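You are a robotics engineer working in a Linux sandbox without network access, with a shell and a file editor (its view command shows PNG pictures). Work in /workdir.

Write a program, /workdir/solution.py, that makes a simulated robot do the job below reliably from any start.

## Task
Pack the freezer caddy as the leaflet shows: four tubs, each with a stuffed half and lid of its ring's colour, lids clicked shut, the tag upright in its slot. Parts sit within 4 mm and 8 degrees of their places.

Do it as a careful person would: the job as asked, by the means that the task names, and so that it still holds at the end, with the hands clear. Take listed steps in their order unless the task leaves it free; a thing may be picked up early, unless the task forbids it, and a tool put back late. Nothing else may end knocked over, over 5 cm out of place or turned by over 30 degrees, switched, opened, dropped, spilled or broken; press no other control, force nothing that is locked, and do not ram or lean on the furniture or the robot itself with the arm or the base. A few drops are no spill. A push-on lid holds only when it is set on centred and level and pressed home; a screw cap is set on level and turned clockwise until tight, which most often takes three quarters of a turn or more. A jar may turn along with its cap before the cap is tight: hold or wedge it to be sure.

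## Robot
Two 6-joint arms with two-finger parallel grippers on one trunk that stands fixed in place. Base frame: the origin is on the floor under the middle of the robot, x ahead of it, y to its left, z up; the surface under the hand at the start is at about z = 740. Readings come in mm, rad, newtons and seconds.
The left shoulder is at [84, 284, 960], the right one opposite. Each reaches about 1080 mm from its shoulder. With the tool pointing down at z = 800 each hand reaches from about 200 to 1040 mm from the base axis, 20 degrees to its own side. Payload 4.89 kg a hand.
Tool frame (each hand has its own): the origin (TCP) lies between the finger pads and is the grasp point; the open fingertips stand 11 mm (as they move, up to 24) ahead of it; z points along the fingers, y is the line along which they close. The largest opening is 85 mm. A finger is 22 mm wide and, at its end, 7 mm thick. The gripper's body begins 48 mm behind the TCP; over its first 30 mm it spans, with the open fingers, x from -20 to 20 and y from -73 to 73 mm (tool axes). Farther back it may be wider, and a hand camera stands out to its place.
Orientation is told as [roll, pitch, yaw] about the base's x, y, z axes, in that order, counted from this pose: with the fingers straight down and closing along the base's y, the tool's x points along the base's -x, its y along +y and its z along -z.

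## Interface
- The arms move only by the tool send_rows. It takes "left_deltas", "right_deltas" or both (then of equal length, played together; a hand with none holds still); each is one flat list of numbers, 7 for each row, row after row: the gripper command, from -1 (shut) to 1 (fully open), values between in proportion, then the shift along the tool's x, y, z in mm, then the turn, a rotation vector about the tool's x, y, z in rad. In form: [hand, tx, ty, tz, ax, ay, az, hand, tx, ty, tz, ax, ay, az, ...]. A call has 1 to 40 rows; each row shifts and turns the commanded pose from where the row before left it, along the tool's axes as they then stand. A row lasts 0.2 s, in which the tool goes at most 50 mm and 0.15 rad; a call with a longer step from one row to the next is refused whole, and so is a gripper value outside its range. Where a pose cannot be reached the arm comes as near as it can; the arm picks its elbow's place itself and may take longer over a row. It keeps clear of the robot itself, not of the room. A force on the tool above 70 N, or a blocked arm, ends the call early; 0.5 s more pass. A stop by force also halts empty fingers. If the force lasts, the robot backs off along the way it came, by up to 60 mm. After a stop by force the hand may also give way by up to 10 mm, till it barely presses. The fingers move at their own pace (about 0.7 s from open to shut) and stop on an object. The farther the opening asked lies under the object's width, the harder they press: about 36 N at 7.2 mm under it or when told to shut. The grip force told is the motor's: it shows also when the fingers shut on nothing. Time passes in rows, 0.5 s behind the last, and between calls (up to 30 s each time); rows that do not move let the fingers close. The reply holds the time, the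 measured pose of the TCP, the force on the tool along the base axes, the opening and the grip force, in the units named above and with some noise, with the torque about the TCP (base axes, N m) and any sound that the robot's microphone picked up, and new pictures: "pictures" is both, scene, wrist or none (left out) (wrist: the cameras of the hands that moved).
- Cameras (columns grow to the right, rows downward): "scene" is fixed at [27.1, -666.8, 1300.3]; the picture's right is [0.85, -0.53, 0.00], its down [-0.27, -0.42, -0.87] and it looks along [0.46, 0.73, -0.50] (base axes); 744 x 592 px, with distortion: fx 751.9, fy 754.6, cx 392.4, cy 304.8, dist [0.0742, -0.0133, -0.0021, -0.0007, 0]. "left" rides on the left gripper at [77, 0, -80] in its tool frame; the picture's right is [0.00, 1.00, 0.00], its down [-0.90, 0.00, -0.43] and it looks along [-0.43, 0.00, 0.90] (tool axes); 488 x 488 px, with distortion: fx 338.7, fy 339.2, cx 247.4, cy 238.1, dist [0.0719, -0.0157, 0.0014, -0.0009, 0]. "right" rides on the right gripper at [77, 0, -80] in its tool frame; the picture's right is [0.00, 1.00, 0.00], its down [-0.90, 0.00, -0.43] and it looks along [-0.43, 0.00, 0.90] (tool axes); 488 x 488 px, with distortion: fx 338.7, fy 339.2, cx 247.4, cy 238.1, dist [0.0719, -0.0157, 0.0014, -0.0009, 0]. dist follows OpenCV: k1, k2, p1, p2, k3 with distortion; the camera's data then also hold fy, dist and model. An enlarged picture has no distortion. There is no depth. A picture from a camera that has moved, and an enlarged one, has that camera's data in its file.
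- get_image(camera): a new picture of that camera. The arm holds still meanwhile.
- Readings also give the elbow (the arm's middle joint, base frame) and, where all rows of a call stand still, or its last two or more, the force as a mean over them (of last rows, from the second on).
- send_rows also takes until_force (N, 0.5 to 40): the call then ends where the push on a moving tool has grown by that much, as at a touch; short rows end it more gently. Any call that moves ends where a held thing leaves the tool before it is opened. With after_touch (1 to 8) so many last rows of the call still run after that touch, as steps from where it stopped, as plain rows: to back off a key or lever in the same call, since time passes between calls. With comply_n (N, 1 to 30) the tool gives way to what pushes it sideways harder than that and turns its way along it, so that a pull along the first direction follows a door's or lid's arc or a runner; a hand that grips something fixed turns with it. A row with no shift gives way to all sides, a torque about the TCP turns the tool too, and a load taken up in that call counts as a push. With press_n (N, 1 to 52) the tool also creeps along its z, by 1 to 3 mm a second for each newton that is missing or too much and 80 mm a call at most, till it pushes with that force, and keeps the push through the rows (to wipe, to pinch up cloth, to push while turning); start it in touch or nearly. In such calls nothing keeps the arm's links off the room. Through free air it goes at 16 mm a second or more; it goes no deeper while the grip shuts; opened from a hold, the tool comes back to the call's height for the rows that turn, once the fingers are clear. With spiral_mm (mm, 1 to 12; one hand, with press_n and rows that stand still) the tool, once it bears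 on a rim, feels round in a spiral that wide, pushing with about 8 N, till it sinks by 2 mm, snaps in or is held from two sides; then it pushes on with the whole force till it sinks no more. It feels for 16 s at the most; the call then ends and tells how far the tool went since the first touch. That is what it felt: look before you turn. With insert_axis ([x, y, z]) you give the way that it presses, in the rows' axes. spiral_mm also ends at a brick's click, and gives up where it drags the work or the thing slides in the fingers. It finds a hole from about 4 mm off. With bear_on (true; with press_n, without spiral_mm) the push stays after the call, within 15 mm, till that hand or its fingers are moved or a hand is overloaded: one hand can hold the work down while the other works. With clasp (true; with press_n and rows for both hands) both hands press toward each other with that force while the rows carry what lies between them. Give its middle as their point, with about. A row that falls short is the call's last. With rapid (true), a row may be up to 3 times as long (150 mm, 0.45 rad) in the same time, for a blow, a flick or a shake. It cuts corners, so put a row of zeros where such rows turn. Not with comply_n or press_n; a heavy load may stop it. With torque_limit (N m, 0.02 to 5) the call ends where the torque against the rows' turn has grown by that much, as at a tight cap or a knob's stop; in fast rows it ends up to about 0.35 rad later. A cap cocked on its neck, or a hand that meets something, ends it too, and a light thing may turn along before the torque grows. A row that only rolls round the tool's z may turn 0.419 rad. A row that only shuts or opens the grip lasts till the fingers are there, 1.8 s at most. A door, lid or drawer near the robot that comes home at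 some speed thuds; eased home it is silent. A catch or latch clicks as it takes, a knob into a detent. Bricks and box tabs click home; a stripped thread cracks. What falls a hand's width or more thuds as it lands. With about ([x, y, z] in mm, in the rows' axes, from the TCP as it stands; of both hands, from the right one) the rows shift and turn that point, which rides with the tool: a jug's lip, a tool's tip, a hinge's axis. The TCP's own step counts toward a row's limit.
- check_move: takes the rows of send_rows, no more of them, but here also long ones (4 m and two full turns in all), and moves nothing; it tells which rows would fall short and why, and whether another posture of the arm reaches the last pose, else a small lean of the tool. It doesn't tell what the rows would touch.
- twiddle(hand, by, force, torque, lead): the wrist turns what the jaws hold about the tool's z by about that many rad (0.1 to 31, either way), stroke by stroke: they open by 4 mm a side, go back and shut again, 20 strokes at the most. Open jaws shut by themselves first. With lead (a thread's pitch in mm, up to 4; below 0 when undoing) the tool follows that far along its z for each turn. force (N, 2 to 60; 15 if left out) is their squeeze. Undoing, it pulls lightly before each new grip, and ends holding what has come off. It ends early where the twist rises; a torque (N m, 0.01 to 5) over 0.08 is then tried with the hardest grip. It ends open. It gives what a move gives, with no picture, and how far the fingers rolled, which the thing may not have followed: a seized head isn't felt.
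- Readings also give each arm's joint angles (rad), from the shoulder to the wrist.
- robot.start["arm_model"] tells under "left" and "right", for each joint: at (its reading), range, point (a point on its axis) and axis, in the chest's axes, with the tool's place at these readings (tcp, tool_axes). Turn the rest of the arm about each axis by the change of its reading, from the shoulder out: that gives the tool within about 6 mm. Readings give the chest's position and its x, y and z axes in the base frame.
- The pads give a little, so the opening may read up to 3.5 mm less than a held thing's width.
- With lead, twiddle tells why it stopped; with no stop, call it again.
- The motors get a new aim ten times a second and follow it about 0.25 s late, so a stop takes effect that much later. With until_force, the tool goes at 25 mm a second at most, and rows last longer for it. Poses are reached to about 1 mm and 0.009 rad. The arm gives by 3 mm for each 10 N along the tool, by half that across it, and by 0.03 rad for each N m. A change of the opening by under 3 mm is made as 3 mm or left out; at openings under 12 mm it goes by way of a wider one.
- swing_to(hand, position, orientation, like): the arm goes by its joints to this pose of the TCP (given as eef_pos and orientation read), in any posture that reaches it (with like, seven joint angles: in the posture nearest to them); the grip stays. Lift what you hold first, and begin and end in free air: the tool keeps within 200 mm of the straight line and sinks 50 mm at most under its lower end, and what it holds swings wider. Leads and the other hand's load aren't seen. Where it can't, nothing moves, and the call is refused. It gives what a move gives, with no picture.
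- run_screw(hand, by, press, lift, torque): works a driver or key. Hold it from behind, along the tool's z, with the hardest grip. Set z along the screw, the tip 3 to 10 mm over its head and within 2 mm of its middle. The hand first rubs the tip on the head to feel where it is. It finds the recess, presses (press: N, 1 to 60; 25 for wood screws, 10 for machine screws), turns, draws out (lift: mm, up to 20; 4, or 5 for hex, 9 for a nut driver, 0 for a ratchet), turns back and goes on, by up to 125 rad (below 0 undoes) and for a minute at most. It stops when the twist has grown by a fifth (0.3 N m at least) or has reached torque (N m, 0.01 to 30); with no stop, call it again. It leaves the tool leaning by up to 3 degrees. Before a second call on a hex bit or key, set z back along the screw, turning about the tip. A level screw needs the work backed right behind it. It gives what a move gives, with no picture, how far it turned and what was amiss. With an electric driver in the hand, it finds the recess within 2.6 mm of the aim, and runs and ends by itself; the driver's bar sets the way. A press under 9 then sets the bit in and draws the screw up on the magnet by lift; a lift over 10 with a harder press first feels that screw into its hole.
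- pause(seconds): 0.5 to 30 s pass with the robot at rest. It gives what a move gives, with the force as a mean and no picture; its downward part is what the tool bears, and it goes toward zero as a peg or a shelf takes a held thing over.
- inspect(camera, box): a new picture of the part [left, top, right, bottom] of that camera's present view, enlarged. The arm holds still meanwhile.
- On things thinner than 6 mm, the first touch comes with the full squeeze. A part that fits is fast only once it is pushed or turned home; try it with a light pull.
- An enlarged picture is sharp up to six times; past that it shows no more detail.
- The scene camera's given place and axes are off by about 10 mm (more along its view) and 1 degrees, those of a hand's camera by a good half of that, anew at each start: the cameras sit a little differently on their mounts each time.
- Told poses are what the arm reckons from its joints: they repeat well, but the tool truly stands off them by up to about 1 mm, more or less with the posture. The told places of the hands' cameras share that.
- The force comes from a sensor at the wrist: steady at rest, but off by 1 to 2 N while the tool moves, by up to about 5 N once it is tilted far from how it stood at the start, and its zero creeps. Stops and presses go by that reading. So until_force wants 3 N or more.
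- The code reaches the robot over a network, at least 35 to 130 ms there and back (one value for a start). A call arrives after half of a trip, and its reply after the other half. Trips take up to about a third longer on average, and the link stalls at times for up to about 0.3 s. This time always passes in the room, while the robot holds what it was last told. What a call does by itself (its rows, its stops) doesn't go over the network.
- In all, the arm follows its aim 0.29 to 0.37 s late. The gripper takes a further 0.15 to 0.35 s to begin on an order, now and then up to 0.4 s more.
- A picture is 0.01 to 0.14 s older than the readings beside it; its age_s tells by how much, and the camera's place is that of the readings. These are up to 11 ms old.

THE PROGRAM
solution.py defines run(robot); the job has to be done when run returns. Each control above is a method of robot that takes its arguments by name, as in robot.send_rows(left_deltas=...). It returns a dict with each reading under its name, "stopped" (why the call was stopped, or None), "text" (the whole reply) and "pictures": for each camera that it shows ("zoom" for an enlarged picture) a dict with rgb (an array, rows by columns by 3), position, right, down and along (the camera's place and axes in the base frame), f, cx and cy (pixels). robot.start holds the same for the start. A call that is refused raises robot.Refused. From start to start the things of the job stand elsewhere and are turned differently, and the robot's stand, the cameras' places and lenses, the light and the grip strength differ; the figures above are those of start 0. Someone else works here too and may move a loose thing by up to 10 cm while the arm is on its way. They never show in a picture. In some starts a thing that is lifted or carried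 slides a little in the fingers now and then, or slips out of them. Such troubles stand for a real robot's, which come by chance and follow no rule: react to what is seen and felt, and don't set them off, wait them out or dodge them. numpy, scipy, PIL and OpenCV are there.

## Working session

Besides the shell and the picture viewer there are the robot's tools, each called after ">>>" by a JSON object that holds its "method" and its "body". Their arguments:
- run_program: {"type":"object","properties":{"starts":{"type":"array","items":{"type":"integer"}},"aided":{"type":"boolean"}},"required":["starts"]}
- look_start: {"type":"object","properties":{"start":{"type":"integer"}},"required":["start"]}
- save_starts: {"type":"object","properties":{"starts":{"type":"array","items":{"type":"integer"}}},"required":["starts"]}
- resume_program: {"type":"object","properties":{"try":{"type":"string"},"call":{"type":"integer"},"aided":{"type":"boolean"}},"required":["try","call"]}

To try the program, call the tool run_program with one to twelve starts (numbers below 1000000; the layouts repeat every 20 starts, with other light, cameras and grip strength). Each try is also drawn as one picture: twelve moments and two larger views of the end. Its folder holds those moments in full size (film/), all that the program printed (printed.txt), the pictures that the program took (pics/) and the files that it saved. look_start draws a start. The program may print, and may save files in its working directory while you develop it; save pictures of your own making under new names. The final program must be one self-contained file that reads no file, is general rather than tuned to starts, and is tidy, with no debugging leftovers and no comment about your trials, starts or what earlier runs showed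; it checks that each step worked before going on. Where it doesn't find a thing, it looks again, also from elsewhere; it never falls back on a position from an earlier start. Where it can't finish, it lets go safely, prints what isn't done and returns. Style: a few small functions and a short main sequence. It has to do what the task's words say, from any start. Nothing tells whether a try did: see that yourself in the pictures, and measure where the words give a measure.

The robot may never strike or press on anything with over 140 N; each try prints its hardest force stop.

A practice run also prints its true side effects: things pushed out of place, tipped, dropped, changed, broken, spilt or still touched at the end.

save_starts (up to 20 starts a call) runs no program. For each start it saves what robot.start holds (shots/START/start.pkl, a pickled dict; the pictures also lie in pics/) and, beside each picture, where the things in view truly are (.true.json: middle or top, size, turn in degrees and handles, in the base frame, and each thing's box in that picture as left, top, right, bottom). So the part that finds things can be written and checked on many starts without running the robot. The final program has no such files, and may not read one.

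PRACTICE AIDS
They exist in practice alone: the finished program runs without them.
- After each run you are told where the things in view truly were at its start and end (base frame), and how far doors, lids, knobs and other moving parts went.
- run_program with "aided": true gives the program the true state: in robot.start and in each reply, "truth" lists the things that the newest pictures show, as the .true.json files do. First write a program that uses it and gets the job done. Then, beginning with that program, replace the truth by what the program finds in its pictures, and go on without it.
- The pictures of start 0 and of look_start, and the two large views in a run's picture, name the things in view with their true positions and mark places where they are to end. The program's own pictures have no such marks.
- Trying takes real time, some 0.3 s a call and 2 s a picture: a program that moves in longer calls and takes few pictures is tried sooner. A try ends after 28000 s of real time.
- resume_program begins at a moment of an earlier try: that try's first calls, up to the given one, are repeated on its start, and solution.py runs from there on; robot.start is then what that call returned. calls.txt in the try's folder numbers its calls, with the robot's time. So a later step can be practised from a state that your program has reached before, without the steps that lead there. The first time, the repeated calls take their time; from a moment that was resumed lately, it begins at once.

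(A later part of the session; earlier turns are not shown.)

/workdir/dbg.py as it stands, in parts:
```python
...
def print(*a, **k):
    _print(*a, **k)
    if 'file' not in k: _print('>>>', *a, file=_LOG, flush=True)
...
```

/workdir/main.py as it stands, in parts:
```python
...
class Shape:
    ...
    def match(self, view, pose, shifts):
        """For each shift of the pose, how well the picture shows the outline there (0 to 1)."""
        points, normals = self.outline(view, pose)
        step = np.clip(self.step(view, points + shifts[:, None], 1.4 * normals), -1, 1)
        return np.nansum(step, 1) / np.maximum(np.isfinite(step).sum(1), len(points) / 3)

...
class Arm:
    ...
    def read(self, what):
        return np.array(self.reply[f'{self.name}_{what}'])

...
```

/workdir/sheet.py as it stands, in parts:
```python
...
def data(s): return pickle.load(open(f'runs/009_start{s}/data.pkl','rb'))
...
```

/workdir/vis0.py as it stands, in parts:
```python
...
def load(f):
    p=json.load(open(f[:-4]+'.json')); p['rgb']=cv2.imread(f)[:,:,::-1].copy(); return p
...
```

```bash
cd /workdir && ls runs/015_start119/film runs/015_start119/pics | head -40; sed -n 318,416p runs/015_start119/log.txt | cut -c1-170
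```

```text
runs/015_start119/film:
00_0s.png
01_24s.png
02_60s.png
03_84s.png
04_108s.png
05_137s.png
06_182s.png
07_227s.png
08_287s.png
09_355s.png
10_466s.png
11_553s.png

runs/015_start119/pics:
000_left.json
000_left.png
000_right.json
000_right.png
000_scene.json
000_scene.png
006_right.json
006_right.png
009_right.json
009_right.png
013_left.json
013_left.png
016_left.json
016_left.png
018_left.json
018_left.png
021_left.json
021_left.png
023_left.json
023_left.png
027_right.json
027_right.png
029_right.json
029_right.png
032_right.json
r 423.6 look_over<examine [602.4, 91.5, 905.2] [-0.005, 0.0, 0.003] e [0.4, -0.3, 0.2] F [0.2, 0.8, -0.8] op 45.1 0.0 
    FIT 74 examine<fill lid [593.8, 93.0, 798.8] 269.3 d [1.8, 1.2, 0.0] 0.0 q 0.87
r 426.9 find<take [455.7, -291.4, 1119.1] [0.004, 0.002, -0.005] e [-1.6, 1.1, -0.9] F [0.6, 0.2, -0.2] op 45.1 0.1 
    FIT 75 find<take lid [477.8, -206.6, 752.8] -0.0 d [0.6, 0.8, 0.0] -0.0 q 1.0
    FIT 75 find<take lid [482.0, -330.6, 752.8] -0.0 d [0.4, -0.2, 0.0] -0.0 q 1.0
r 429.6 pick<take [478.5, -207.5, 845.2] [-0.003, 0.0, 0.004] e [0.7, -0.9, 0.2] F [-0.1, 0.0, -0.2] op 50.4 0.1 
    FIT 76 pick<take lid [477.5, -206.8, 752.8] -0.0 d [-0.3, -0.2, 0.0] 0.0 q 1.0
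r 431.0 pick<take [477.6, -206.2, 814.9] [-0.002, 0.0, -0.005] e [0.1, 0.6, -0.1] F [0.2, 0.8, 0.0] op 50.4 0.1 
r 432.2 pick<take [477.6, -207.3, 814.7] [0.007, -0.003, 0.004] e [0.1, -0.5, -0.3] F [0.3, 0.6, 0.0] op 50.4 0.0 
r 434.7 lower<pick [477.7, -207.6, 780.0] [0.007, -0.002, 0.004] e [0.1, -0.3, 0.0] F [0.1, 1.0, -0.1] op 50.4 0.0 
    FIT 77 pick<take lid [477.5, -206.8, 752.8] -0.0 d [0.0, 0.0, 0.0] -0.0 q 0.83
r 436.4 grip<pick [477.6, -207.6, 780.1] [0.007, -0.002, 0.004] e [-0.1, 0.0, 0.1] F [-0.1, 1.2, -0.1] op 24.1 42.6 
r 438.6 pick<take [478.1, -206.9, 845.2] [0.007, -0.002, 0.004] e [0.5, 0.7, 0.1] F [0.1, 1.0, -1.1] op 24.1 43.2 
r 440.3 rise<look_over [477.5, -207.1, 904.4] [0.007, -0.002, 0.004] e [-0.6, -0.2, -0.6] F [0.5, 0.4, -1.0] op 24.1 42.9 
r 442.5 look_over<aim [646.2, -17.7, 904.2] [0.0, 0.002, -0.002] e [0.6, 0.5, -0.8] F [0.2, -0.2, -0.9] op 24.1 43.2 
    FIT 78 aim<deliver tub [593.4, -17.0, 796.2] 269.3 d [2.8, 1.2, 0.0] 0.0 q 0.68
r 444.1 line_up<deliver [593.0, -17.7, 879.7] [0.0, 0.002, -0.004] e [-0.4, -0.7, -0.3] F [0.3, 0.9, -0.7] op 24.1 42.9 
r 445.3 line_up<deliver [593.3, -17.3, 847.9] [-0.004, -0.007, 0.007] e [-0.1, -0.3, -0.1] F [-0.3, 0.5, 0.0] op 24.1 43.0 
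    FIT 79 line_up<deliver lid [593.0, -17.2, 821.1] 269.3 d [-0.4, -0.2, 0.3] -0.0 q 0.66
r 447.5 lower<set_in [593.7, -17.1, 827.5] [-0.002, -0.007, 0.005] e [0.4, 0.2, 9.6] F [0.4, -0.3, 1.4] op 24.1 42.9 ['stopped in row 7 (right hand): the force on the too
r 448.8 press<set_in [593.7, -17.0, 827.1] [0.0, -0.005, 0.007] e [0.0, 0.1, 3.1] F [-0.6, -0.9, 6.7] op 24.1 43.4 
r 450.0 press<set_in [593.8, -16.9, 827.1] [0.0, -0.005, 0.007] e [0.1, 0.1, 3.5] F [-2.0, -2.4, 15.4] op 24.1 42.7 
r 451.2 press<set_in [593.8, -17.3, 825.9] [-0.002, -0.005, 0.007] e [0.0, -0.4, 2.3] F [-4.0, -4.5, 20.1] op 24.1 43.0 ['heard: snap']
r 452.5 press<set_in [593.6, -17.3, 826.3] [-0.002, -0.007, 0.005] e [-0.2, 0.0, -8.6] F [-0.5, -0.2, 1.0] op 24.1 42.2 
r 454.1 grip<let_go [593.6, -17.3, 826.3] [-0.002, -0.007, 0.007] e [0.0, 0.0, 0.0] F [0.1, 0.1, -0.4] op 45.1 0.1 
r 455.9 let_go<deliver [593.6, -17.3, 850.8] [-0.002, -0.007, 0.007] e [0.0, 0.0, -0.5] F [-0.2, 0.4, -1.0] op 45.1 0.1 
r 457.4 rise<let_go [593.6, -16.7, 890.6] [-0.002, -0.007, 0.005] e [0.0, 0.6, -0.2] F [0.4, 0.2, -1.0] op 45.1 0.1 
r 458.6 rise<look_over [593.8, -16.9, 905.3] [-0.002, -0.007, 0.005] e [0.2, -0.2, 0.3] F [0.5, 0.6, 0.0] op 45.1 0.1 
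r 459.9 look_over<examine [600.8, -18.3, 904.8] [0.002, 0.002, -0.004] e [0.2, -0.1, -0.2] F [0.0, 0.7, -0.6] op 45.1 0.1 
    FIT 80 examine<fill lid [594.4, -17.1, 798.8] 269.3 d [3.8, 1.1, 0.0] -0.0 q 0.81
r 462.8 find<take [458.7, -292.1, 1120.8] [-0.006, 0.004, 0.007] e [1.4, 0.4, 0.8] F [-0.2, 1.0, -0.7] op 45.1 0.1 
    FIT 81 find<take lid [482.0, -330.0, 752.8] 0.0 d [1.4, -0.8, 0.0] 0.0 q 1.0
r 465.5 pick<take [482.4, -329.2, 845.4] [0.005, 0.0, -0.003] e [0.4, 0.8, 0.4] F [0.5, 0.7, 0.4] op 50.4 0.0 
    FIT 82 pick<take lid [481.8, -330.6, 752.8] -0.0 d [-0.1, -0.6, 0.0] -0.0 q 1.0
r 466.9 pick<take [481.3, -330.9, 815.2] [-0.004, 0.002, -0.003] e [-0.5, -0.3, 0.2] F [0.4, 0.4, 0.4] op 50.4 0.0 
r 469.5 lower<pick [481.5, -331.2, 779.7] [-0.004, 0.002, -0.003] e [0.2, -0.3, -0.3] F [0.6, 0.0, 0.3] op 50.4 0.0 
    FIT 83 pick<take lid [482.1, -330.5, 752.8] 0.0 d [0.3, 0.1, 0.0] 0.0 q 0.82
r 471.5 grip<pick [481.5, -331.2, 779.7] [-0.004, 0.002, -0.003] e [0.0, 0.0, 0.0] F [0.6, 0.3, 0.3] op 24.1 42.9 
r 473.7 pick<take [481.0, -331.0, 844.2] [-0.004, 0.002, -0.003] e [-0.5, 0.2, -0.5] F [0.1, 0.1, -1.1] op 24.1 42.7 
r 475.3 rise<look_over [481.1, -331.1, 905.4] [-0.004, 0.002, -0.003] e [0.1, -0.1, 0.4] F [0.1, 1.0, -1.0] op 24.1 42.6 
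r 478.4 look_over<aim [537.8, 93.3, 906.2] [0.005, 0.0, 0.005] e [-1.2, 0.1, 1.2] F [0.2, 0.3, -0.7] op 24.1 42.3 
    FIT 84 aim<deliver tub [486.0, 93.6, 796.2] 269.3 d [2.0, 0.4, 0.0] 0.0 q 0.73
r 479.9 line_up<deliver [486.2, 93.1, 879.5] [-0.005, -0.007, -0.005] e [0.2, -0.5, -0.5] F [0.7, 0.4, -0.6] op 24.1 43.0 
r 481.2 line_up<deliver [486.6, 93.8, 847.7] [0.002, 0.004, 0.004] e [0.6, 0.2, -0.3] F [0.4, 0.9, -0.5] op 24.1 43.1 
r 482.4 line_up<deliver [485.7, 94.0, 847.6] [0.002, 0.004, 0.004] e [-0.3, 0.4, -0.4] F [0.2, 0.5, -0.5] op 24.1 42.6 
    FIT 85 line_up<deliver lid [485.9, 94.9, 821.1] 269.3 d [-0.2, 1.2, 0.3] -0.0 q 0.61
r 483.8 line_up<deliver [486.3, 92.9, 847.6] [-0.002, -0.005, -0.006] e [0.4, 0.1, 0.3] F [0.2, 0.5, -0.6] op 24.1 43.0 
    FIT 86 line_up<deliver lid [486.9, 93.5, 821.1] 269.3 d [0.9, -0.1, 0.3] 0.0 q 0.58
r 485.1 line_up<deliver [485.2, 92.2, 847.6] [0.002, 0.004, 0.004] e [-0.2, -0.8, 0.3] F [0.1, 0.4, -0.3] op 24.1 42.6 
r 486.4 line_up<deliver [485.4, 92.9, 847.6] [-0.002, -0.005, -0.006] e [-0.0, -0.1, 0.3] F [0.3, 0.6, -0.2] op 24.1 42.6 
    FIT 87 line_up<deliver lid [485.7, 93.7, 821.1] 269.3 d [-0.3, 0.1, 0.3] 0.0 q 0.61
r 488.6 lower<set_in [485.3, 93.0, 827.1] [-0.002, -0.004, -0.006] e [-0.1, 0.1, 9.5] F [0.4, 0.4, 1.6] op 24.1 43.2 ['stopped in row 7 (right hand): the force on the too
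r 489.8 press<set_in [485.4, 93.1, 826.8] [-0.002, -0.004, -0.006] e [0.1, 0.1, 3.2] F [-0.6, -0.2, 8.5] op 24.1 42.1 
r 491.0 press<set_in [485.6, 93.5, 826.6] [-0.002, -0.004, -0.006] e [0.2, 0.4, 3.3] F [-1.8, -1.1, 14.7] op 24.1 42.5 
r 492.2 press<set_in [485.4, 93.6, 825.4] [-0.004, -0.003, -0.007] e [-0.2, 0.1, 2.3] F [-4.1, -2.6, 20.2] op 24.1 42.7 ['heard: snap']
r 493.5 press<set_in [485.3, 93.6, 825.7] [-0.002, -0.003, -0.005] e [-0.1, 0.0, -8.7] F [-0.5, 0.2, 1.7] op 24.1 42.4 
r 495.3 grip<let_go [485.3, 93.6, 825.7] [-0.002, -0.003, -0.005] e [0.0, 0.0, 0.0] F [0.1, 0.6, 0.5] op 45.1 0.1 
r 497.1 let_go<deliver [485.5, 93.6, 850.0] [-0.002, -0.005, -0.005] e [0.2, 0.0, -0.7] F [0.2, 0.4, -0.1] op 45.1 0.1 
r 498.6 rise<let_go [485.6, 93.4, 890.3] [-0.002, -0.005, -0.005] e [0.1, -0.2, 0.3] F [0.3, 0.4, -0.4] op 45.1 0.0 
r 499.8 rise<look_over [485.3, 93.5, 904.7] [-0.002, -0.005, -0.005] e [-0.3, 0.1, -0.3] F [0.3, 0.5, 0.1] op 45.1 0.1 
r 501.0 look_over<examine [493.7, 93.2, 904.6] [0.0, 0.005, 0.004] e [-0.3, -0.0, -0.4] F [0.0, 0.5, -0.4] op 45.1 0.1 
    FIT 88 examine<fill lid [486.4, 94.2, 798.8] 269.3 d [2.4, 1.0, 0.0] 0.0 q 0.79
r 504.2 find<take [455.6, -292.9, 1120.3] [0.004, -0.002, -0.002] e [-1.7, -0.4, 0.3] F [0.0, 1.0, -0.6] op 45.1 0.1 
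    FIT 89 find<take lid [596.7, -203.0, 752.8] 0.0 d [1.4, 1.2, 0.0] 0.0 q 1.0
r 507.1 pick<take [597.7, -203.6, 844.8] [-0.002, -0.004, -0.002] e [1.0, -0.6, -0.2] F [-0.5, 0.2, -0.2] op 50.4 0.2 
    FIT 90 pick<take lid [597.5, -202.3, 752.8] 0.0 d [0.8, 0.7, 0.0] -0.0 q 1.0
r 508.5 pick<take [596.9, -202.4, 814.8] [0.002, 0.004, -0.002] e [-0.6, -0.1, -0.2] F [0.4, 0.6, -0.4] op 50.4 0.0 
r 510.9 lower<pick [597.6, -202.6, 780.1] [0.002, 0.004, -0.002] e [0.7, -0.2, 0.1] F [0.4, 0.3, -0.5] op 50.4 0.0 
    FIT 91 pick<take lid [597.4, -202.1, 752.8] -0.0 d [-0.0, 0.1, 0.0] -0.0 q 0.82
r 512.9 grip<pick [597.6, -202.6, 780.1] [0.0, 0.004, -0.002] e [0.0, 0.0, 0.0] F [0.0, 0.2, -0.4] op 24.1 43.0 
r 515.1 pick<take [597.6, -202.8, 844.7] [0.002, 0.004, -0.002] e [0.0, -0.2, -0.4] F [0.1, 0.4, -0.5] op 24.1 42.7 
r 516.8 rise<look_over [597.2, -202.4, 905.3] [0.002, 0.002, -0.002] e [-0.4, 0.4, 0.3] F [0.1, 0.2, -0.6] op 24.1 42.4 
r 518.9 look_over<aim [536.7, -16.8, 904.1] [-0.005, 0.003, 0.007] e [-0.9, -0.0, -0.9] F [-0.2, 0.1, -0.2] op 24.1 42.3 
    FIT 92 aim<deliver tub [483.9, -16.2, 796.2] 269.3 d [1.3, 0.6, 0.0] 0.0 q 0.72
r 520.4 line_up<deliver [484.0, -16.1, 879.3] [0.004, 0.0, -0.002] e [0.1, 0.1, -0.7] F [0.0, 0.5, 0.0] op 24.1 42.8 
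r 521.6 line_up<deliver [484.0, -16.2, 848.6] [-0.007, -0.007, -0.002] e [0.1, -0.0, 0.6] F [0.2, 0.5, -0.2] op 24.1 42.5 
    FIT 93 line_up<deliver lid [483.6, -15.8, 821.4] 269.3 d [-0.3, 0.3, 0.6] 0.0 q 0.49
r 523.9 lower<set_in [484.3, -16.1, 827.6] [-0.005, -0.005, -0.002] e [0.3, 0.1, 9.0] F [0.1, 0.0, 1.4] op 24.1 42.9 ['stopped in row 7 (right hand): the force on the too
r 525.1 press<set_in [484.4, -16.1, 827.3] [-0.002, -0.004, -0.002] e [0.1, 0.0, 3.2] F [-0.8, -0.4, 7.1] op 24.1 42.9 
r 526.4 press<set_in [484.5, -16.2, 826.9] [0.0, -0.004, -0.002] e [0.1, -0.1, 3.1] F [-1.6, 0.0, 15.8] op 24.1 42.9 
r 527.6 press<set_in [484.8, -16.5, 825.8] [-0.002, -0.005, -0.002] e [0.3, -0.3, 2.4] F [-2.9, -0.4, 21.5] op 24.1 42.8 ['heard: snap']
r 528.8 press<set_in [484.1, -16.6, 826.2] [-0.002, -0.005, -0.003] e [-0.7, -0.1, -8.6] F [0.7, 1.7, 0.1] op 24.1 42.9 
r 530.7 grip<let_go [484.2, -16.5, 826.2] [-0.002, -0.005, -0.002] e [0.1, 0.1, 0.0] F [-0.2, 1.5, -0.1] op 45.1 0.0 
r 532.5 let_go<deliver [483.8, -16.7, 850.9] [-0.002, -0.005, -0.002] e [-0.4, -0.2, -0.3] F [-0.2, 0.3, -0.4] op 45.1 0.0 
r 534.0 rise<let_go [484.2, -16.6, 891.0] [-0.002, -0.005, -0.002] e [0.4, 0.1, 0.1] F [0.3, 0.2, -0.3] op 45.1 0.0 
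r 535.2 rise<look_over [483.8, -16.2, 904.8] [-0.002, -0.005, -0.002] e [-0.4, 0.4, -0.2] F [0.3, -0.2, -0.7] op 45.1 0.0 
r 536.4 look_over<examine [493.3, -17.1, 905.1] [0.0, 0.003, -0.002] e [0.7, -0.3, 0.1] F [-0.7, 0.7, -0.3] op 45.1 0.0 
    FIT 94 examine<fill lid [483.6, -15.8, 798.8] 269.3 d [1.0, 0.9, 0.0] 0.0 q 0.72
r 540.0 look_over<examine [412.0, 49.6, 904.7] [0.002, 0.003, 1.559] e [-0.4, 0.5, -0.3] F [0.6, 0.3, -0.5] op 45.1 0.0 
    FIT 95 examine<review tag [413.2, 38.7, 804.0] 269.5 d [0.9, -0.4, 0.0] 0.2 q 0.98
r 543.6 look_over<examine [602.1, 91.9, 905.5] [0.0, -0.002, 0.003] e [0.1, 0.1, 0.5] F [-0.1, 0.4, -0.1] op 45.1 0.0 
    FIT 96 examine<review lid [594.2, 92.9, 798.8] 269.3 d [2.2, 1.1, 0.0] 0.0 q 0.89
r 545.6 look_over<examine [599.7, -18.2, 905.1] [0.002, -0.002, -0.002] e [-0.9, -0.0, 0.1] F [0.0, 1.3, 0.3] op 45.1 0.0 
    FIT 97 examine<review lid [594.3, -17.1, 798.8] 269.3 d [3.8, 1.1, 0.0] -0.0 q 0.82
r 547.6 look_over<examine [494.1, 92.8, 905.2] [0.0, 0.004, 0.005] e [0.1, -0.4, 0.2] F [0.1, 0.0, -0.1] op 45.1 0.2 
    FIT 98 examine<review lid [486.5, 94.4, 798.8] 269.3 d [2.5, 1.1, 0.0] 0.0 q 0.77
r 549.4 look_over<examine [492.6, -17.1, 905.1] [-0.004, -0.004, -0.003] e [0.0, -0.3, 0.1] F [0.3, 0.5, 0.1] op 45.1 0.0 
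    FIT 99 examine<review lid [483.7, -16.3, 798.8] 269.3 d [1.1, 0.5, 0.0] -0.0 q 0.7
r 552.6 park<withdraw [557.2, -362.8, 1179.0] [0.003, 0.0, -0.001] e [-0.1, -0.3, -1.0] F [0.2, 0.9, 0.2] op 45.1 0.0 
```

```bash
cd /workdir && cat > stats.py <<'EOF'
import sys,re,ast,collections
import numpy as np
S=collections.defaultdict(list)
for d in sys.argv[1:]:
    L=open(d+'/log.txt').read().split('\n'); last={}; arm=None; prev=None
    for i,l in enumerate(L):
        if l[:2] in('l ','r '): arm=l[0]
        m=re.match(r'\s+FIT (\d+) (\S+) (\S+) (\[.*?\]) (\S+) d (\[.*?\]) (\S+) q (\S+)',l)
        if not m: continue
        n,who,name,p,yaw,dd,dy,s=m.groups(); p=np.array(ast.literal_eval(p)); dd=np.array(ast.literal_eval(dd)); w=who.split('<')[0]
        if 'review' in who: continue
        if w=='examine' and name=='tub' and prev!=('examine','half'):
            side=np.sign(p[1]-last['aim','caddy'][1])
            S['tub placed - goal, side %+d'%side].append(dd[:2])
        if w=='examine' and name=='tub' and prev==('examine','half'):
            S['half - tub '+arm].append((last['examine','half']-p)[:2]); S['tub after half - before '+arm].append((p-last['aim','tub'])[:2]); S['half - goal '+arm].append(last['d'][:2])
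        if w=='examine' and name=='lid':
            S['lid - tub before'].append((p-last['aim','tub'])[:2]); S['lid - goal'].append(dd[:2])
        if w=='aim' and name=='tub': S['tub at aim - goal '+arm].append(dd[:2])
        last[w,name]=p; last['d']=dd; prev=(w,name)
for k,v in sorted(S.items()):
    v=np.array(v); r=np.hypot(*v.T)
    print(f'{k:32s} n={len(v):3d} mean {v.mean(0).round(2)} sd {v.std(0).round(2)} r50 {np.median(r):.1f} r95 {np.percentile(r,95):.1f} max {r.max():.1f}')
EOF
python3 stats.py runs/015_* runs/013_* runs/012_*
```

```text
half - goal l                    n= 48 mean [ 0.01 -0.79] sd [0.91 0.98] r50 1.5 r95 2.5 max 2.7
half - goal r                    n= 48 mean [0.13 0.28] sd [1.07 1.08] r50 1.5 r95 2.5 max 3.0
half - tub l                     n= 48 mean [ 0.01 -0.57] sd [0.36 0.54] r50 0.7 r95 1.6 max 2.1
half - tub r                     n= 48 mean [ 0.04 -0.15] sd [0.42 0.49] r50 0.6 r95 1.2 max 1.3
lid - goal                       n=112 mean [0.53 0.22] sd [0.98 0.99] r50 1.2 r95 2.6 max 4.0
lid - tub before                 n=112 mean [0.35 0.11] sd [0.6  0.54] r50 0.7 r95 1.7 max 2.2
tub after half - before l        n= 48 mean [0.13 0.01] sd [0.26 0.15] r50 0.2 r95 0.6 max 1.2
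tub after half - before r        n= 48 mean [0.2  0.29] sd [0.32 0.2 ] r50 0.4 r95 0.8 max 1.3
tub at aim - goal l              n= 55 mean [-0.22 -0.27] sd [0.73 0.79] r50 1.0 r95 1.8 max 1.9
tub at aim - goal r              n=169 mean [0.05 0.14] sd [0.81 0.86] r50 1.0 r95 1.9 max 3.0
tub placed - goal, side +1       n= 56 mean [-0.14  0.09] sd [0.65 0.77] r50 0.9 r95 1.6 max 2.0
tub placed - goal, side -1       n= 56 mean [ 0.21 -0.12] sd [0.77 0.66] r50 0.9 r95 1.6 max 2.5
```

```bash
cd /workdir && sed -n 24,46p runs/015_start108/log.txt | cut -c1-170; sed -n 78,96p runs/015_start111/log.txt | cut -c1-170; cat > v1.py <<'EOF'
import pickle, sys, numpy as np, cv2
from main import *
ims=[]
for d in ['015_start108','015_start111','015_start110']:
    D=pickle.load(open(f'runs/{d}/data.pkl','rb'))
    row=[]
    for e in [e for e in D if e['tag'].startswith('pick') and e['fits'] and e['fits'][0][0]=='tag'][:2]:
        im=e['pic']['rgb'].copy()
        row.append(im)
    ims.append(np.vstack(row))
cv2.imwrite('my/v1.png',np.hstack(ims)[...,::-1])
EOF
python3 v1.py
```

```text
r 50.6 calibrate<survey [605.3, 131.6, 949.5] [0.003, -0.002, 1.499] e [-0.3, 0.2, -0.5] F [-0.2, -0.6, 0.0] op 85.0 0.1 
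    MOUNT [10.1, 1.0, -2.4] [-0.03, -0.3, 0.03] [605.6, 164.5] 275.9 0.27
r 55.3 find<take [525.5, -164.1, 1121.0] [0.0, -0.007, 0.005] e [-0.1, 1.4, 1.0] F [-0.2, -0.6, -0.2] op 85.0 0.1 
    FIT 12 find<take tag [472.3, -199.9, 800.0] 5.0 d [0.0, -0.4, 0.0] -1.0 q 0.86
r 58.2 pick<take [471.4, -200.9, 866.3] [0.0, 0.007, 0.08] e [-0.9, -1.0, 0.3] F [-0.1, -0.4, 0.3] op 25.4 0.0 
    FIT 13 pick<take tag [471.7, -199.7, 800.0] 5.0 d [-0.5, 0.2, 0.0] 0.0 q 0.88
r 59.3 pick<take [471.5, -199.8, 836.1] [-0.002, -0.002, 0.089] e [-0.2, -0.1, 0.1] F [-0.2, -0.3, -0.1] op 25.4 0.0 
r 61.8 lower<pick [471.9, -199.7, 801.1] [0.0, -0.002, 0.089] e [0.4, 0.1, 0.1] F [-0.2, -0.8, 0.6] op 25.4 0.1 
    FIT 14 pick<take tag [469.7, -199.9, 800.0] 4.9 d [-2.1, -0.2, 0.0] -0.1 q 0.27
r 63.5 grip<pick [472.0, -199.7, 801.1] [-0.002, -0.002, 0.089] e [0.1, 0.0, 0.0] F [-0.3, -0.7, 0.2] op 2.7 26.7 
r 65.6 pick<take [471.6, -199.7, 866.1] [0.0, -0.002, 0.089] e [-0.4, 0.0, 0.0] F [-0.3, -0.3, -0.9] op 2.7 26.4 
r 66.9 rise<look_over [471.7, -199.6, 904.6] [0.0, -0.002, 0.088] e [0.1, 0.1, -0.4] F [-0.1, -0.3, -0.5] op 2.7 26.7 
r 70.3 look_over<aim [473.9, 206.5, 903.4] [0.001, 0.002, 1.674] e [-1.7, 0.2, -1.6] F [-0.2, -0.8, -0.4] op 2.7 26.8 
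    FIT 15 aim<deliver caddy [605.5, 164.7, 766.0] 275.8 d [-0.1, 0.2, 0.0] -0.1 q 1.0
r 71.7 line_up<deliver [481.3, 152.2, 880.3] [0.001, 0.002, 1.674] e [0.2, 0.2, 0.3] F [-0.2, -0.4, -0.2] op 2.7 26.9 
r 72.8 line_up<deliver [481.4, 151.3, 837.0] [0.001, 0.002, 1.674] e [0.3, -0.7, 0.0] F [-0.1, -1.0, -0.3] op 2.7 27.0 
r 73.8 line_up<deliver [481.4, 152.5, 836.8] [0.001, 0.002, 1.674] e [0.3, 0.5, -0.2] F [0.3, -0.8, -0.3] op 2.7 26.5 
r 75.6 lower<set_in [481.5, 152.7, 820.9] [-0.004, -0.003, 1.674] e [0.1, 0.2, 24.1] F [-0.1, -1.0, -0.7] op 2.7 26.6 ['stopped in row 6 (right hand): the force on the to
r 77.2 lower<set_in [481.5, 152.5, 805.3] [-0.005, -0.003, 1.674] e [0.0, -0.2, 8.5] F [0.0, 0.0, 1.4] op 2.7 27.4 ['stopped in row 6 (right hand): the force on the tool 
r 78.3 press<set_in [481.5, 152.5, 805.2] [-0.004, -0.003, 1.674] e [0.0, 0.0, 3.4] F [-1.0, -0.8, 6.6] op 2.7 26.9 
r 79.4 press<set_in [481.6, 152.7, 805.2] [-0.004, -0.003, 1.674] e [0.1, 0.2, 3.5] F [-2.6, -2.6, 15.2] op 2.7 27.0 
r 80.4 press<set_in [481.6, 152.7, 805.2] [-0.004, -0.003, 1.674] e [0.0, 0.0, -5.5] F [-0.7, -0.8, 4.9] op 2.7 27.0 
r 82.3 grip<let_go [481.5, 152.6, 805.3] [-0.004, -0.003, 1.674] e [-0.1, -0.1, 0.1] F [0.1, 0.0, -0.3] op 19.9 0.1 
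    FIT 20 take<fill half [435.2, 394.4, 773.0] 10.6 d [-0.4, -0.8, 0.0] -4.4 q 1.0
    FIT 20 take<fill half [443.8, 237.5, 773.0] -5.3 d [0.8, -1.7, 0.0] -5.3 q 0.8
l 123.4 pick<take [539.8, 428.7, 864.7] [-0.093, 0.003, -0.002] e [-0.2, 0.3, -0.3] F [0.0, 0.0, 0.7] op 24.0 0.2 
    FIT 21 pick<take tub [539.6, 384.6, 795.2] 0.0 d [-0.4, 0.2, 0.0] -0.0 q 0.92
l 124.7 pick<take [539.6, 427.9, 835.2] [-0.096, -0.002, -0.002] e [-0.0, -0.7, 0.2] F [0.4, 0.4, 0.4] op 24.0 0.0 
l 126.0 pick<take [540.1, 429.0, 835.3] [-0.096, -0.002, -0.002] e [0.5, 0.4, 0.3] F [0.3, 0.5, 0.4] op 24.0 0.1 
l 127.2 pick<take [539.0, 428.1, 835.4] [-0.096, -0.002, -0.002] e [-0.6, -0.5, 0.4] F [0.3, 0.3, 0.6] op 24.0 0.0 
l 128.4 pick<take [540.1, 428.5, 834.2] [-0.094, 0.003, 0.005] e [0.5, -0.1, -0.8] F [0.1, -0.1, 0.8] op 24.0 0.1 
l 130.3 lower<pick [540.5, 428.8, 817.6] [-0.096, 0.003, 0.003] e [0.4, 0.3, 17.6] F [-0.2, -0.2, 1.9] op 24.0 0.5 ['stopped in row 6 (left hand): the force on the tool c
>>> Missed the tub; looking again.
l 132.1 rise<find [539.4, 428.6, 905.3] [-0.094, 0.003, 0.005] e [-1.1, -0.2, 0.3] F [0.0, 0.4, 0.3] op 24.0 0.0 
l 134.3 find<take [475.3, 366.2, 1119.6] [-0.003, 0.0, 0.0] e [0.3, 0.0, -0.4] F [0.0, 0.2, -0.3] op 24.0 0.1 
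    FIT 22 find<take tub [515.1, 368.0, 795.2] 0.0 d [-0.0, 0.1, 0.0] 0.0 q 1.0
    FIT 22 find<take tub [546.6, 260.3, 795.2] 0.0 d [-0.0, 0.4, 0.0] 0.0 q 1.0
    FIT 22 find<take tub [660.1, 390.9, 795.2] 0.0 d [1.0, 0.5, 0.0] 0.0 q 0.86
    FIT 22 find<take tub [666.8, 266.6, 795.2] 0.0 d [0.2, -0.7, 0.0] 0.0 q 0.7
    FIT 22 take<fill tub [515.1, 368.0, 795.2] 0.0 d [-0.0, 0.1, 0.0] 0.0 q 1.0
    FIT 22 take<fill tub [546.6, 260.3, 795.2] 0.0 d [-0.0, 0.4, 0.0] 0.0 q 1.0
    FIT 22 take<fill tub [660.1, 390.9, 795.2] 0.0 d [1.0, 0.5, 0.0] 0.0 q 0.86
```

View /workdir/my/v1.png

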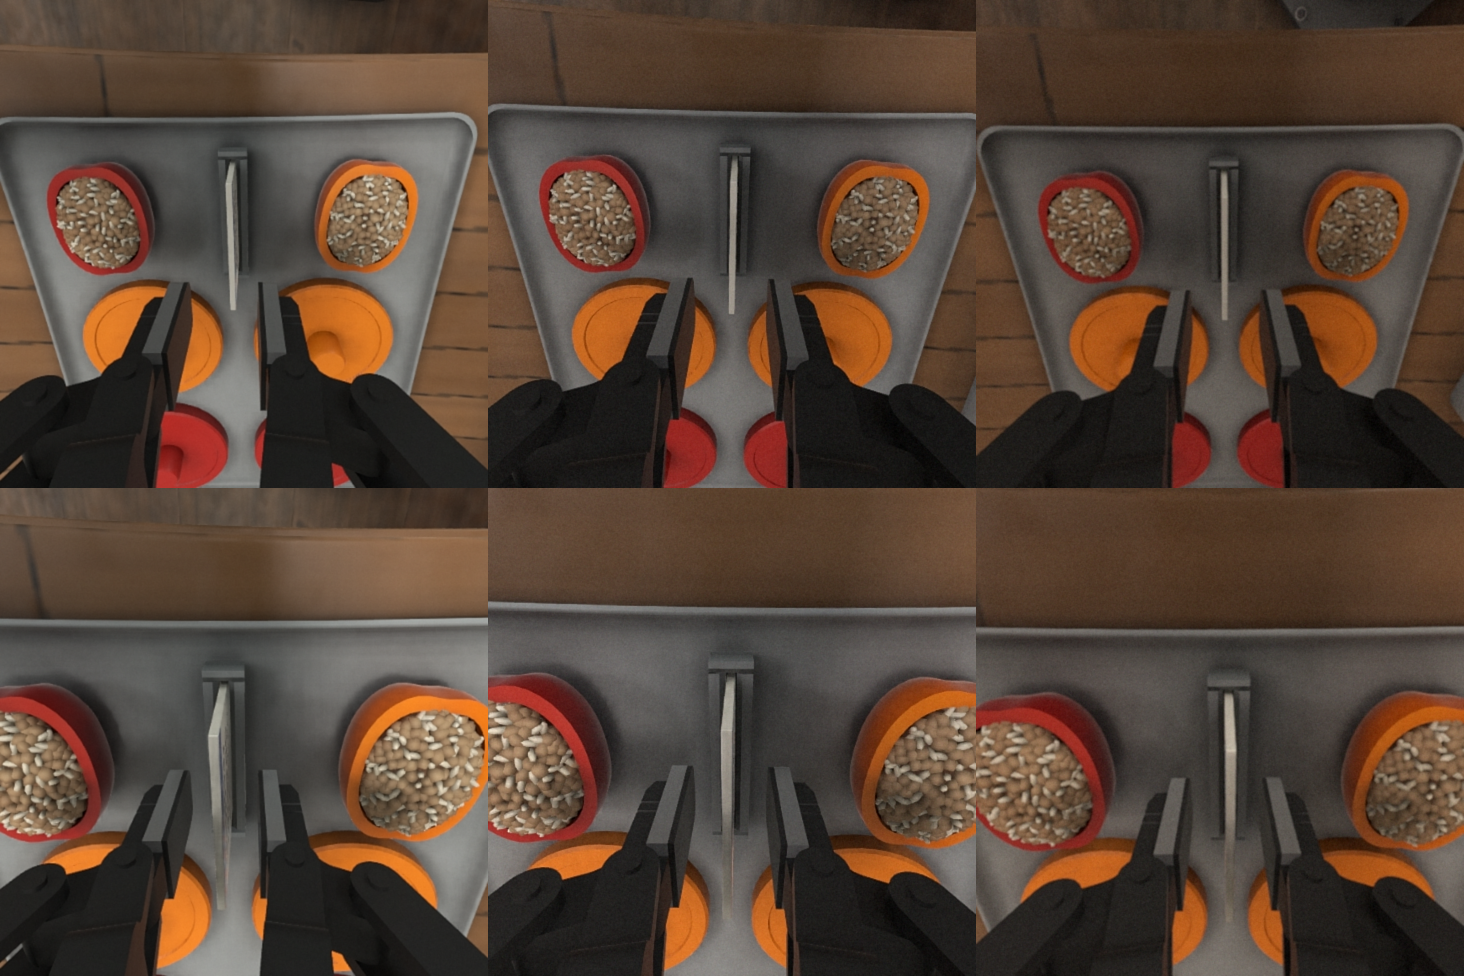

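```bash
cd /workdir && cat > hg.py <<'EOF'
import sys,re
import numpy as np
for d in sys.argv[1:]:
    L=open(d+'/log.txt').read().split('\n'); out=[]; cur=None
    for l in L:
        if 'pick' in l and ' half [' in l: cur=[]; out.append(cur) ; continue
        if cur is not None and ' op ' in l:
            o,f=map(float,l.split(' op ')[1].split()[:2])
            if 'let_go' in l: cur=None
            elif 47<o<54: cur.append((o,f))
    print(d[5:],' | '.join(f'{np.median([o for o,f in c]):.1f}: {c[0][1]:.1f}>{np.median([f for o,f in c]):.1f} ({min(f for o,f in c):.1f}-{max(f for o,f in c):.1f})' for c in out if c))
EOF
python3 hg.py runs/012_* runs/013_* runs/014_* runs/015_*; ls my | head -80; sed -n 186,200p runs/015_start119/log.txt | cut -c1-170
```

```text
012_start1 50.8: 3.8>3.3 (2.6-3.9) | 50.8: 3.5>3.0 (2.6-3.6) | 50.8: 3.7>3.7 (3.2-4.1) | 50.8: 3.8>3.6 (2.4-3.9)
012_start13 50.8: 4.2>4.2 (3.8-4.7) | 50.8: 3.9>3.9 (3.8-4.7) | 50.8: 3.9>3.0 (2.8-3.9) | 50.8: 4.7>3.9 (3.4-4.7)
012_start18 50.4: 6.7>6.5 (5.8-6.9) | 50.4: 6.1>5.9 (5.3-6.4) | 50.7: 4.0>3.9 (3.0-4.4) | 50.4: 5.1>5.1 (4.6-5.8)
012_start4 50.4: 4.1>4.3 (4.0-4.9) | 50.8: 4.4>4.3 (4.0-5.0) | 50.4: 4.4>4.5 (4.1-5.0) | 50.8: 4.5>4.3 (4.0-5.0)
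013_start22 50.8: 3.2>3.8 (3.2-4.2) | 50.8: 4.1>3.9 (3.5-4.5) | 50.8: 4.9>4.4 (4.1-4.9) | 50.8: 4.0>4.3 (4.0-4.5)
013_start25 50.8: 4.0>3.9 (3.5-4.3) | 50.8: 4.3>4.0 (3.5-4.3) | 50.4: 5.1>5.0 (4.7-5.5) | 50.8: 4.3>4.2 (3.4-4.5)
013_start26 50.8: 4.4>4.5 (4.3-5.2) | 50.8: 4.7>4.0 (3.7-4.7) | 50.8: 4.2>4.4 (3.6-5.1) | 50.8: 4.1>4.0 (3.6-4.5)
013_start27 50.8: 3.9>3.7 (3.1-4.0) | 50.8: 4.0>3.6 (3.2-4.0) | 50.4: 4.7>4.3 (4.2-4.7) | 50.8: 4.6>4.0 (3.5-4.6)
013_start28 50.3: 5.0>4.9 (4.3-5.0) | 50.7: 4.2>4.2 (3.8-4.4) | 50.3: 3.3>3.7 (1.9-4.4) | 50.7: 4.1>4.0 (3.5-4.8)
013_start29 50.7: 3.5>3.0 (2.6-3.5) | 50.7: 3.5>3.3 (2.6-4.2) | 50.7: 3.9>3.7 (3.4-4.2) | 50.7: 3.0>3.5 (3.0-3.6)
013_start30 50.4: 5.6>5.0 (4.5-5.6) | 50.4: 5.1>4.8 (4.3-5.3) | 50.4: 4.9>4.6 (4.1-4.9) | 50.7: 4.8>4.2 (4.1-4.8)
013_start31 50.9: 3.3>3.3 (3.1-3.7) | 50.9: 3.5>3.7 (3.2-4.4) | 50.4: 4.9>4.3 (3.7-4.9) | 50.9: 4.1>4.1 (3.6-4.2)
013_start32 50.4: 5.1>4.8 (4.4-5.3) | 50.8: 4.4>4.2 (3.4-4.5) | 50.8: 4.3>3.7 (3.5-4.3) | 50.4: 5.5>5.4 (5.1-6.1)
013_start35 50.8: 4.1>4.1 (3.7-4.3) | 50.5: 4.5>4.3 (3.9-4.5) | 49.3: 4.1>0.1 (0.0-4.1) | 49.3: 3.9>0.1 (0.0-3.9) | 50.8: 3.7>4.1 (3.6-4.5) | 50.8: 4.3>4.1 (3.6-4.4)
013_start36 50.6: 5.6>5.4 (5.3-5.6) | 50.9: 3.9>4.5 (3.9-5.3) | 50.9: 4.1>4.2 (3.8-4.4) | 50.9: 4.5>3.8 (3.3-4.5)
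013_start37 50.4: 4.8>4.8 (3.8-5.3) | 50.8: 4.5>4.2 (3.4-4.8) | 50.4: 4.5>4.4 (4.1-5.0) | 50.8: 4.3>4.3 (4.0-4.7)
014_start39 50.8: 4.4>4.2 (3.9-4.6) | 50.4: 4.3>4.0 (3.2-4.5) | 50.8: 3.8>3.8 (3.2-4.0) | 50.8: 4.0>3.8 (3.4-4.2) | 53.2: 0.1>0.1 (0.1-0.1) | 50.8: 4.3>3.7 (3.4-4.3)
014_start40 50.8: 3.7>3.5 (3.2-4.3) | 50.8: 4.0>3.6 (3.1-4.2) | 50.8: 4.6>4.4 (3.7-4.7) | 53.2: 0.1>0.1 (0.1-0.1) | 50.8: 4.5>4.3 (3.8-4.5) | 50.8: 4.3>4.1 (3.1-4.3)
014_start43 50.8: 3.9>3.4 (3.1-3.9) | 50.8: 3.3>3.2 (2.7-3.5) | 50.8: 4.0>4.0 (3.2-4.5) | 50.8: 3.9>3.6 (3.1-3.9) | 53.2: 0.1>0.1 (0.0-0.1) | 50.8: 3.2>3.2 (2.6-3.5)
014_start44 50.0: 0.6>1.1 (0.6-1.5) | 50.4: 5.5>5.8 (5.2-5.9) | 50.8: 4.5>4.3 (3.7-4.6) | 52.7: 0.0>0.1 (0.0-0.1) | 50.4: 4.3>4.8 (3.8-5.2) | 50.4: 4.7>4.6 (4.4-5.0)
014_start54 50.3: 4.7>4.7 (4.3-5.2) | 50.7: 4.6>4.1 (3.6-4.8) | 52.6: 0.0>0.0 (0.0-0.0) | 50.7: 3.9>3.9 (3.7-4.4) | 50.3: 6.2>5.7 (5.4-6.2) | 50.3: 4.8>4.6 (4.2-5.1)
014_start58 50.9: 3.8>3.6 (3.3-3.9) | 53.1: 0.1>0.1 (0.1-0.1) | 50.9: 3.7>3.5 (3.1-3.7) | 50.9: 3.2>3.1 (3.1-3.6) | 50.8: 3.8>3.1 (2.3-3.8) | 50.9: 3.2>3.2 (2.9-3.8)
015_start103 50.9: 3.5>3.7 (3.3-4.2) | 50.9: 4.3>3.9 (3.4-4.5) | 50.5: 4.7>4.7 (4.4-5.2) | 50.9: 3.8>3.8 (3.3-4.0)
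015_start105 50.3: 5.3>5.3 (4.5-5.9) | 50.3: 5.0>4.7 (4.3-5.4) | 50.3: 6.2>6.0 (5.5-6.4) | 50.3: 4.8>4.8 (4.3-5.3)
015_start106 50.8: 3.9>3.9 (3.6-4.1) | 50.8: 3.6>3.8 (3.4-4.4) | 50.4: 5.4>5.5 (5.2-5.8) | 50.4: 4.9>4.9 (4.2-5.3)
015_start107 50.4: 5.5>5.1 (4.6-5.6) | 50.9: 4.4>4.2 (3.8-4.4) | 50.9: 4.5>4.2 (3.9-4.5) | 50.9: 3.7>3.7 (3.0-4.5)
015_start108 49.9: 7.0>7.0 (6.8-7.4) | 50.7: 3.3>3.2 (2.8-3.7) | 50.7: 3.1>3.0 (2.4-3.4) | 50.7: 3.3>3.2 (3.0-3.4)
015_start109 50.9: 4.0>3.7 (3.2-4.1) | 50.9: 4.2>3.8 (3.2-4.2) | 50.9: 4.0>3.5 (2.8-4.0) | 50.9: 3.7>3.6 (2.9-4.0)
015_start110 50.5: 5.5>4.9 (4.6-5.5) | 50.5: 4.8>4.6 (4.1-4.8) | 50.8: 3.5>3.3 (3.0-3.7) | 50.8: 3.9>3.5 (3.3-3.9)
015_start111 50.3: 5.2>5.1 (4.5-5.3) | 50.8: 4.9>4.0 (3.3-4.9) | 50.8: 4.7>4.1 (3.6-4.7) | 50.8: 4.3>3.9 (3.3-4.3)
015_start112 50.6: 3.7>3.1 (2.5-3.7) | 50.6: 4.9>5.0 (4.9-5.5) | 50.6: 5.2>4.9 (4.3-5.3) | 50.6: 4.8>5.2 (4.6-5.6)
015_start114 50.8: 3.5>3.5 (3.2-3.7) | 50.8: 3.3>3.6 (2.9-3.8) | 50.8: 3.9>3.0 (2.2-3.9) | 50.8: 3.7>3.1 (2.6-3.7)
015_start119 50.1: 2.0>1.9 (1.6-2.5) | 50.4: 5.6>5.1 (4.4-5.6) | 50.4: 5.5>4.9 (4.7-5.5) | 50.4: 4.8>4.6 (4.0-4.9)
015_start121 50.4: 4.5>4.6 (4.2-4.9) | 50.8: 4.6>4.1 (3.5-4.6) | 50.4: 6.7>5.0 (4.5-6.7) | 50.4: 6.4>6.0 (5.4-6.5)
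fix2.pkl
leaf.png
m1.png
m2.png
m3.png
main_v1.py
main_v2.py
mounts.pkl
scenes0.png
scenes12.png
scenes16.png
scenes4.png
scenes8.png
tagface.png
v1.png
    FIT 41 pick<take half [334.8, 403.4, 773.0] 15.9 d [0.3, -0.1, 0.0] 1.8 q 1.0
l 242.9 pick<take [334.5, 403.2, 820.8] [0.003, -0.001, 0.276] e [-0.3, -0.2, -0.2] F [-0.6, -0.2, 0.3] op 66.4 0.1 
l 245.3 lower<pick [335.0, 403.4, 786.2] [0.003, -0.001, 0.276] e [0.5, 0.2, 0.2] F [0.4, -0.6, 0.3] op 66.4 0.2 
    FIT 42 pick<take half [334.7, 403.2, 773.0] 15.9 d [-0.1, -0.2, 0.0] 0.0 q 1.0
l 247.6 grip<pick [334.9, 403.4, 786.2] [0.002, -0.001, 0.276] e [-0.1, 0.0, 0.0] F [0.0, -0.3, 0.1] op 51.5 2.0 ['stopped in row 2 (left hand): the held thing left the t
l 248.8 grip<pick [334.9, 403.4, 786.2] [0.002, -0.001, 0.276] e [0.0, 0.0, 0.0] F [-0.4, -0.3, 0.0] op 50.1 1.9 
l 251.0 pick<take [334.7, 403.4, 850.8] [0.002, -0.001, 0.276] e [-0.2, 0.0, -0.4] F [0.2, 0.1, -1.9] op 50.1 2.5 
l 252.7 rise<look_over [334.5, 403.3, 904.8] [0.002, -0.001, 0.276] e [-0.2, -0.1, -0.2] F [-0.3, -0.2, -1.8] op 50.1 1.9 
l 256.7 look_over<aim [593.0, 36.9, 904.7] [0.004, 0.004, -1.581] e [-0.2, -0.2, -0.3] F [-0.3, 0.1, -0.7] op 50.1 1.8 
    FIT 43 aim<deliver tub [594.1, 92.9, 796.2] 269.4 d [0.4, 0.8, 0.0] 0.0 q 0.87
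l 258.3 line_up<deliver [594.4, 93.2, 880.0] [-0.005, -0.005, -1.581] e [0.3, 0.3, 0.0] F [0.4, -0.7, -0.8] op 50.1 1.6 
l 259.5 line_up<deliver [594.2, 92.2, 845.9] [0.002, 0.002, -1.581] e [0.1, -0.7, -0.1] F [0.1, 0.3, -0.7] op 50.1 1.7 
l 260.7 line_up<deliver [594.3, 93.3, 845.8] [0.002, 0.002, -1.579] e [0.2, 0.4, -0.2] F [0.2, 0.2, -0.7] op 50.1 1.6 
    FIT 44 line_up<deliver half [595.3, 94.7, 832.4] 267.9 d [1.2, 1.8, -0.6] -1.6 q 0.96
l 262.1 line_up<deliver [592.8, 91.6, 846.7] [0.0, -0.007, -1.554] e [-0.3, 0.1, 0.3] F [0.7, -0.4, -1.1] op 50.1 2.1 
```

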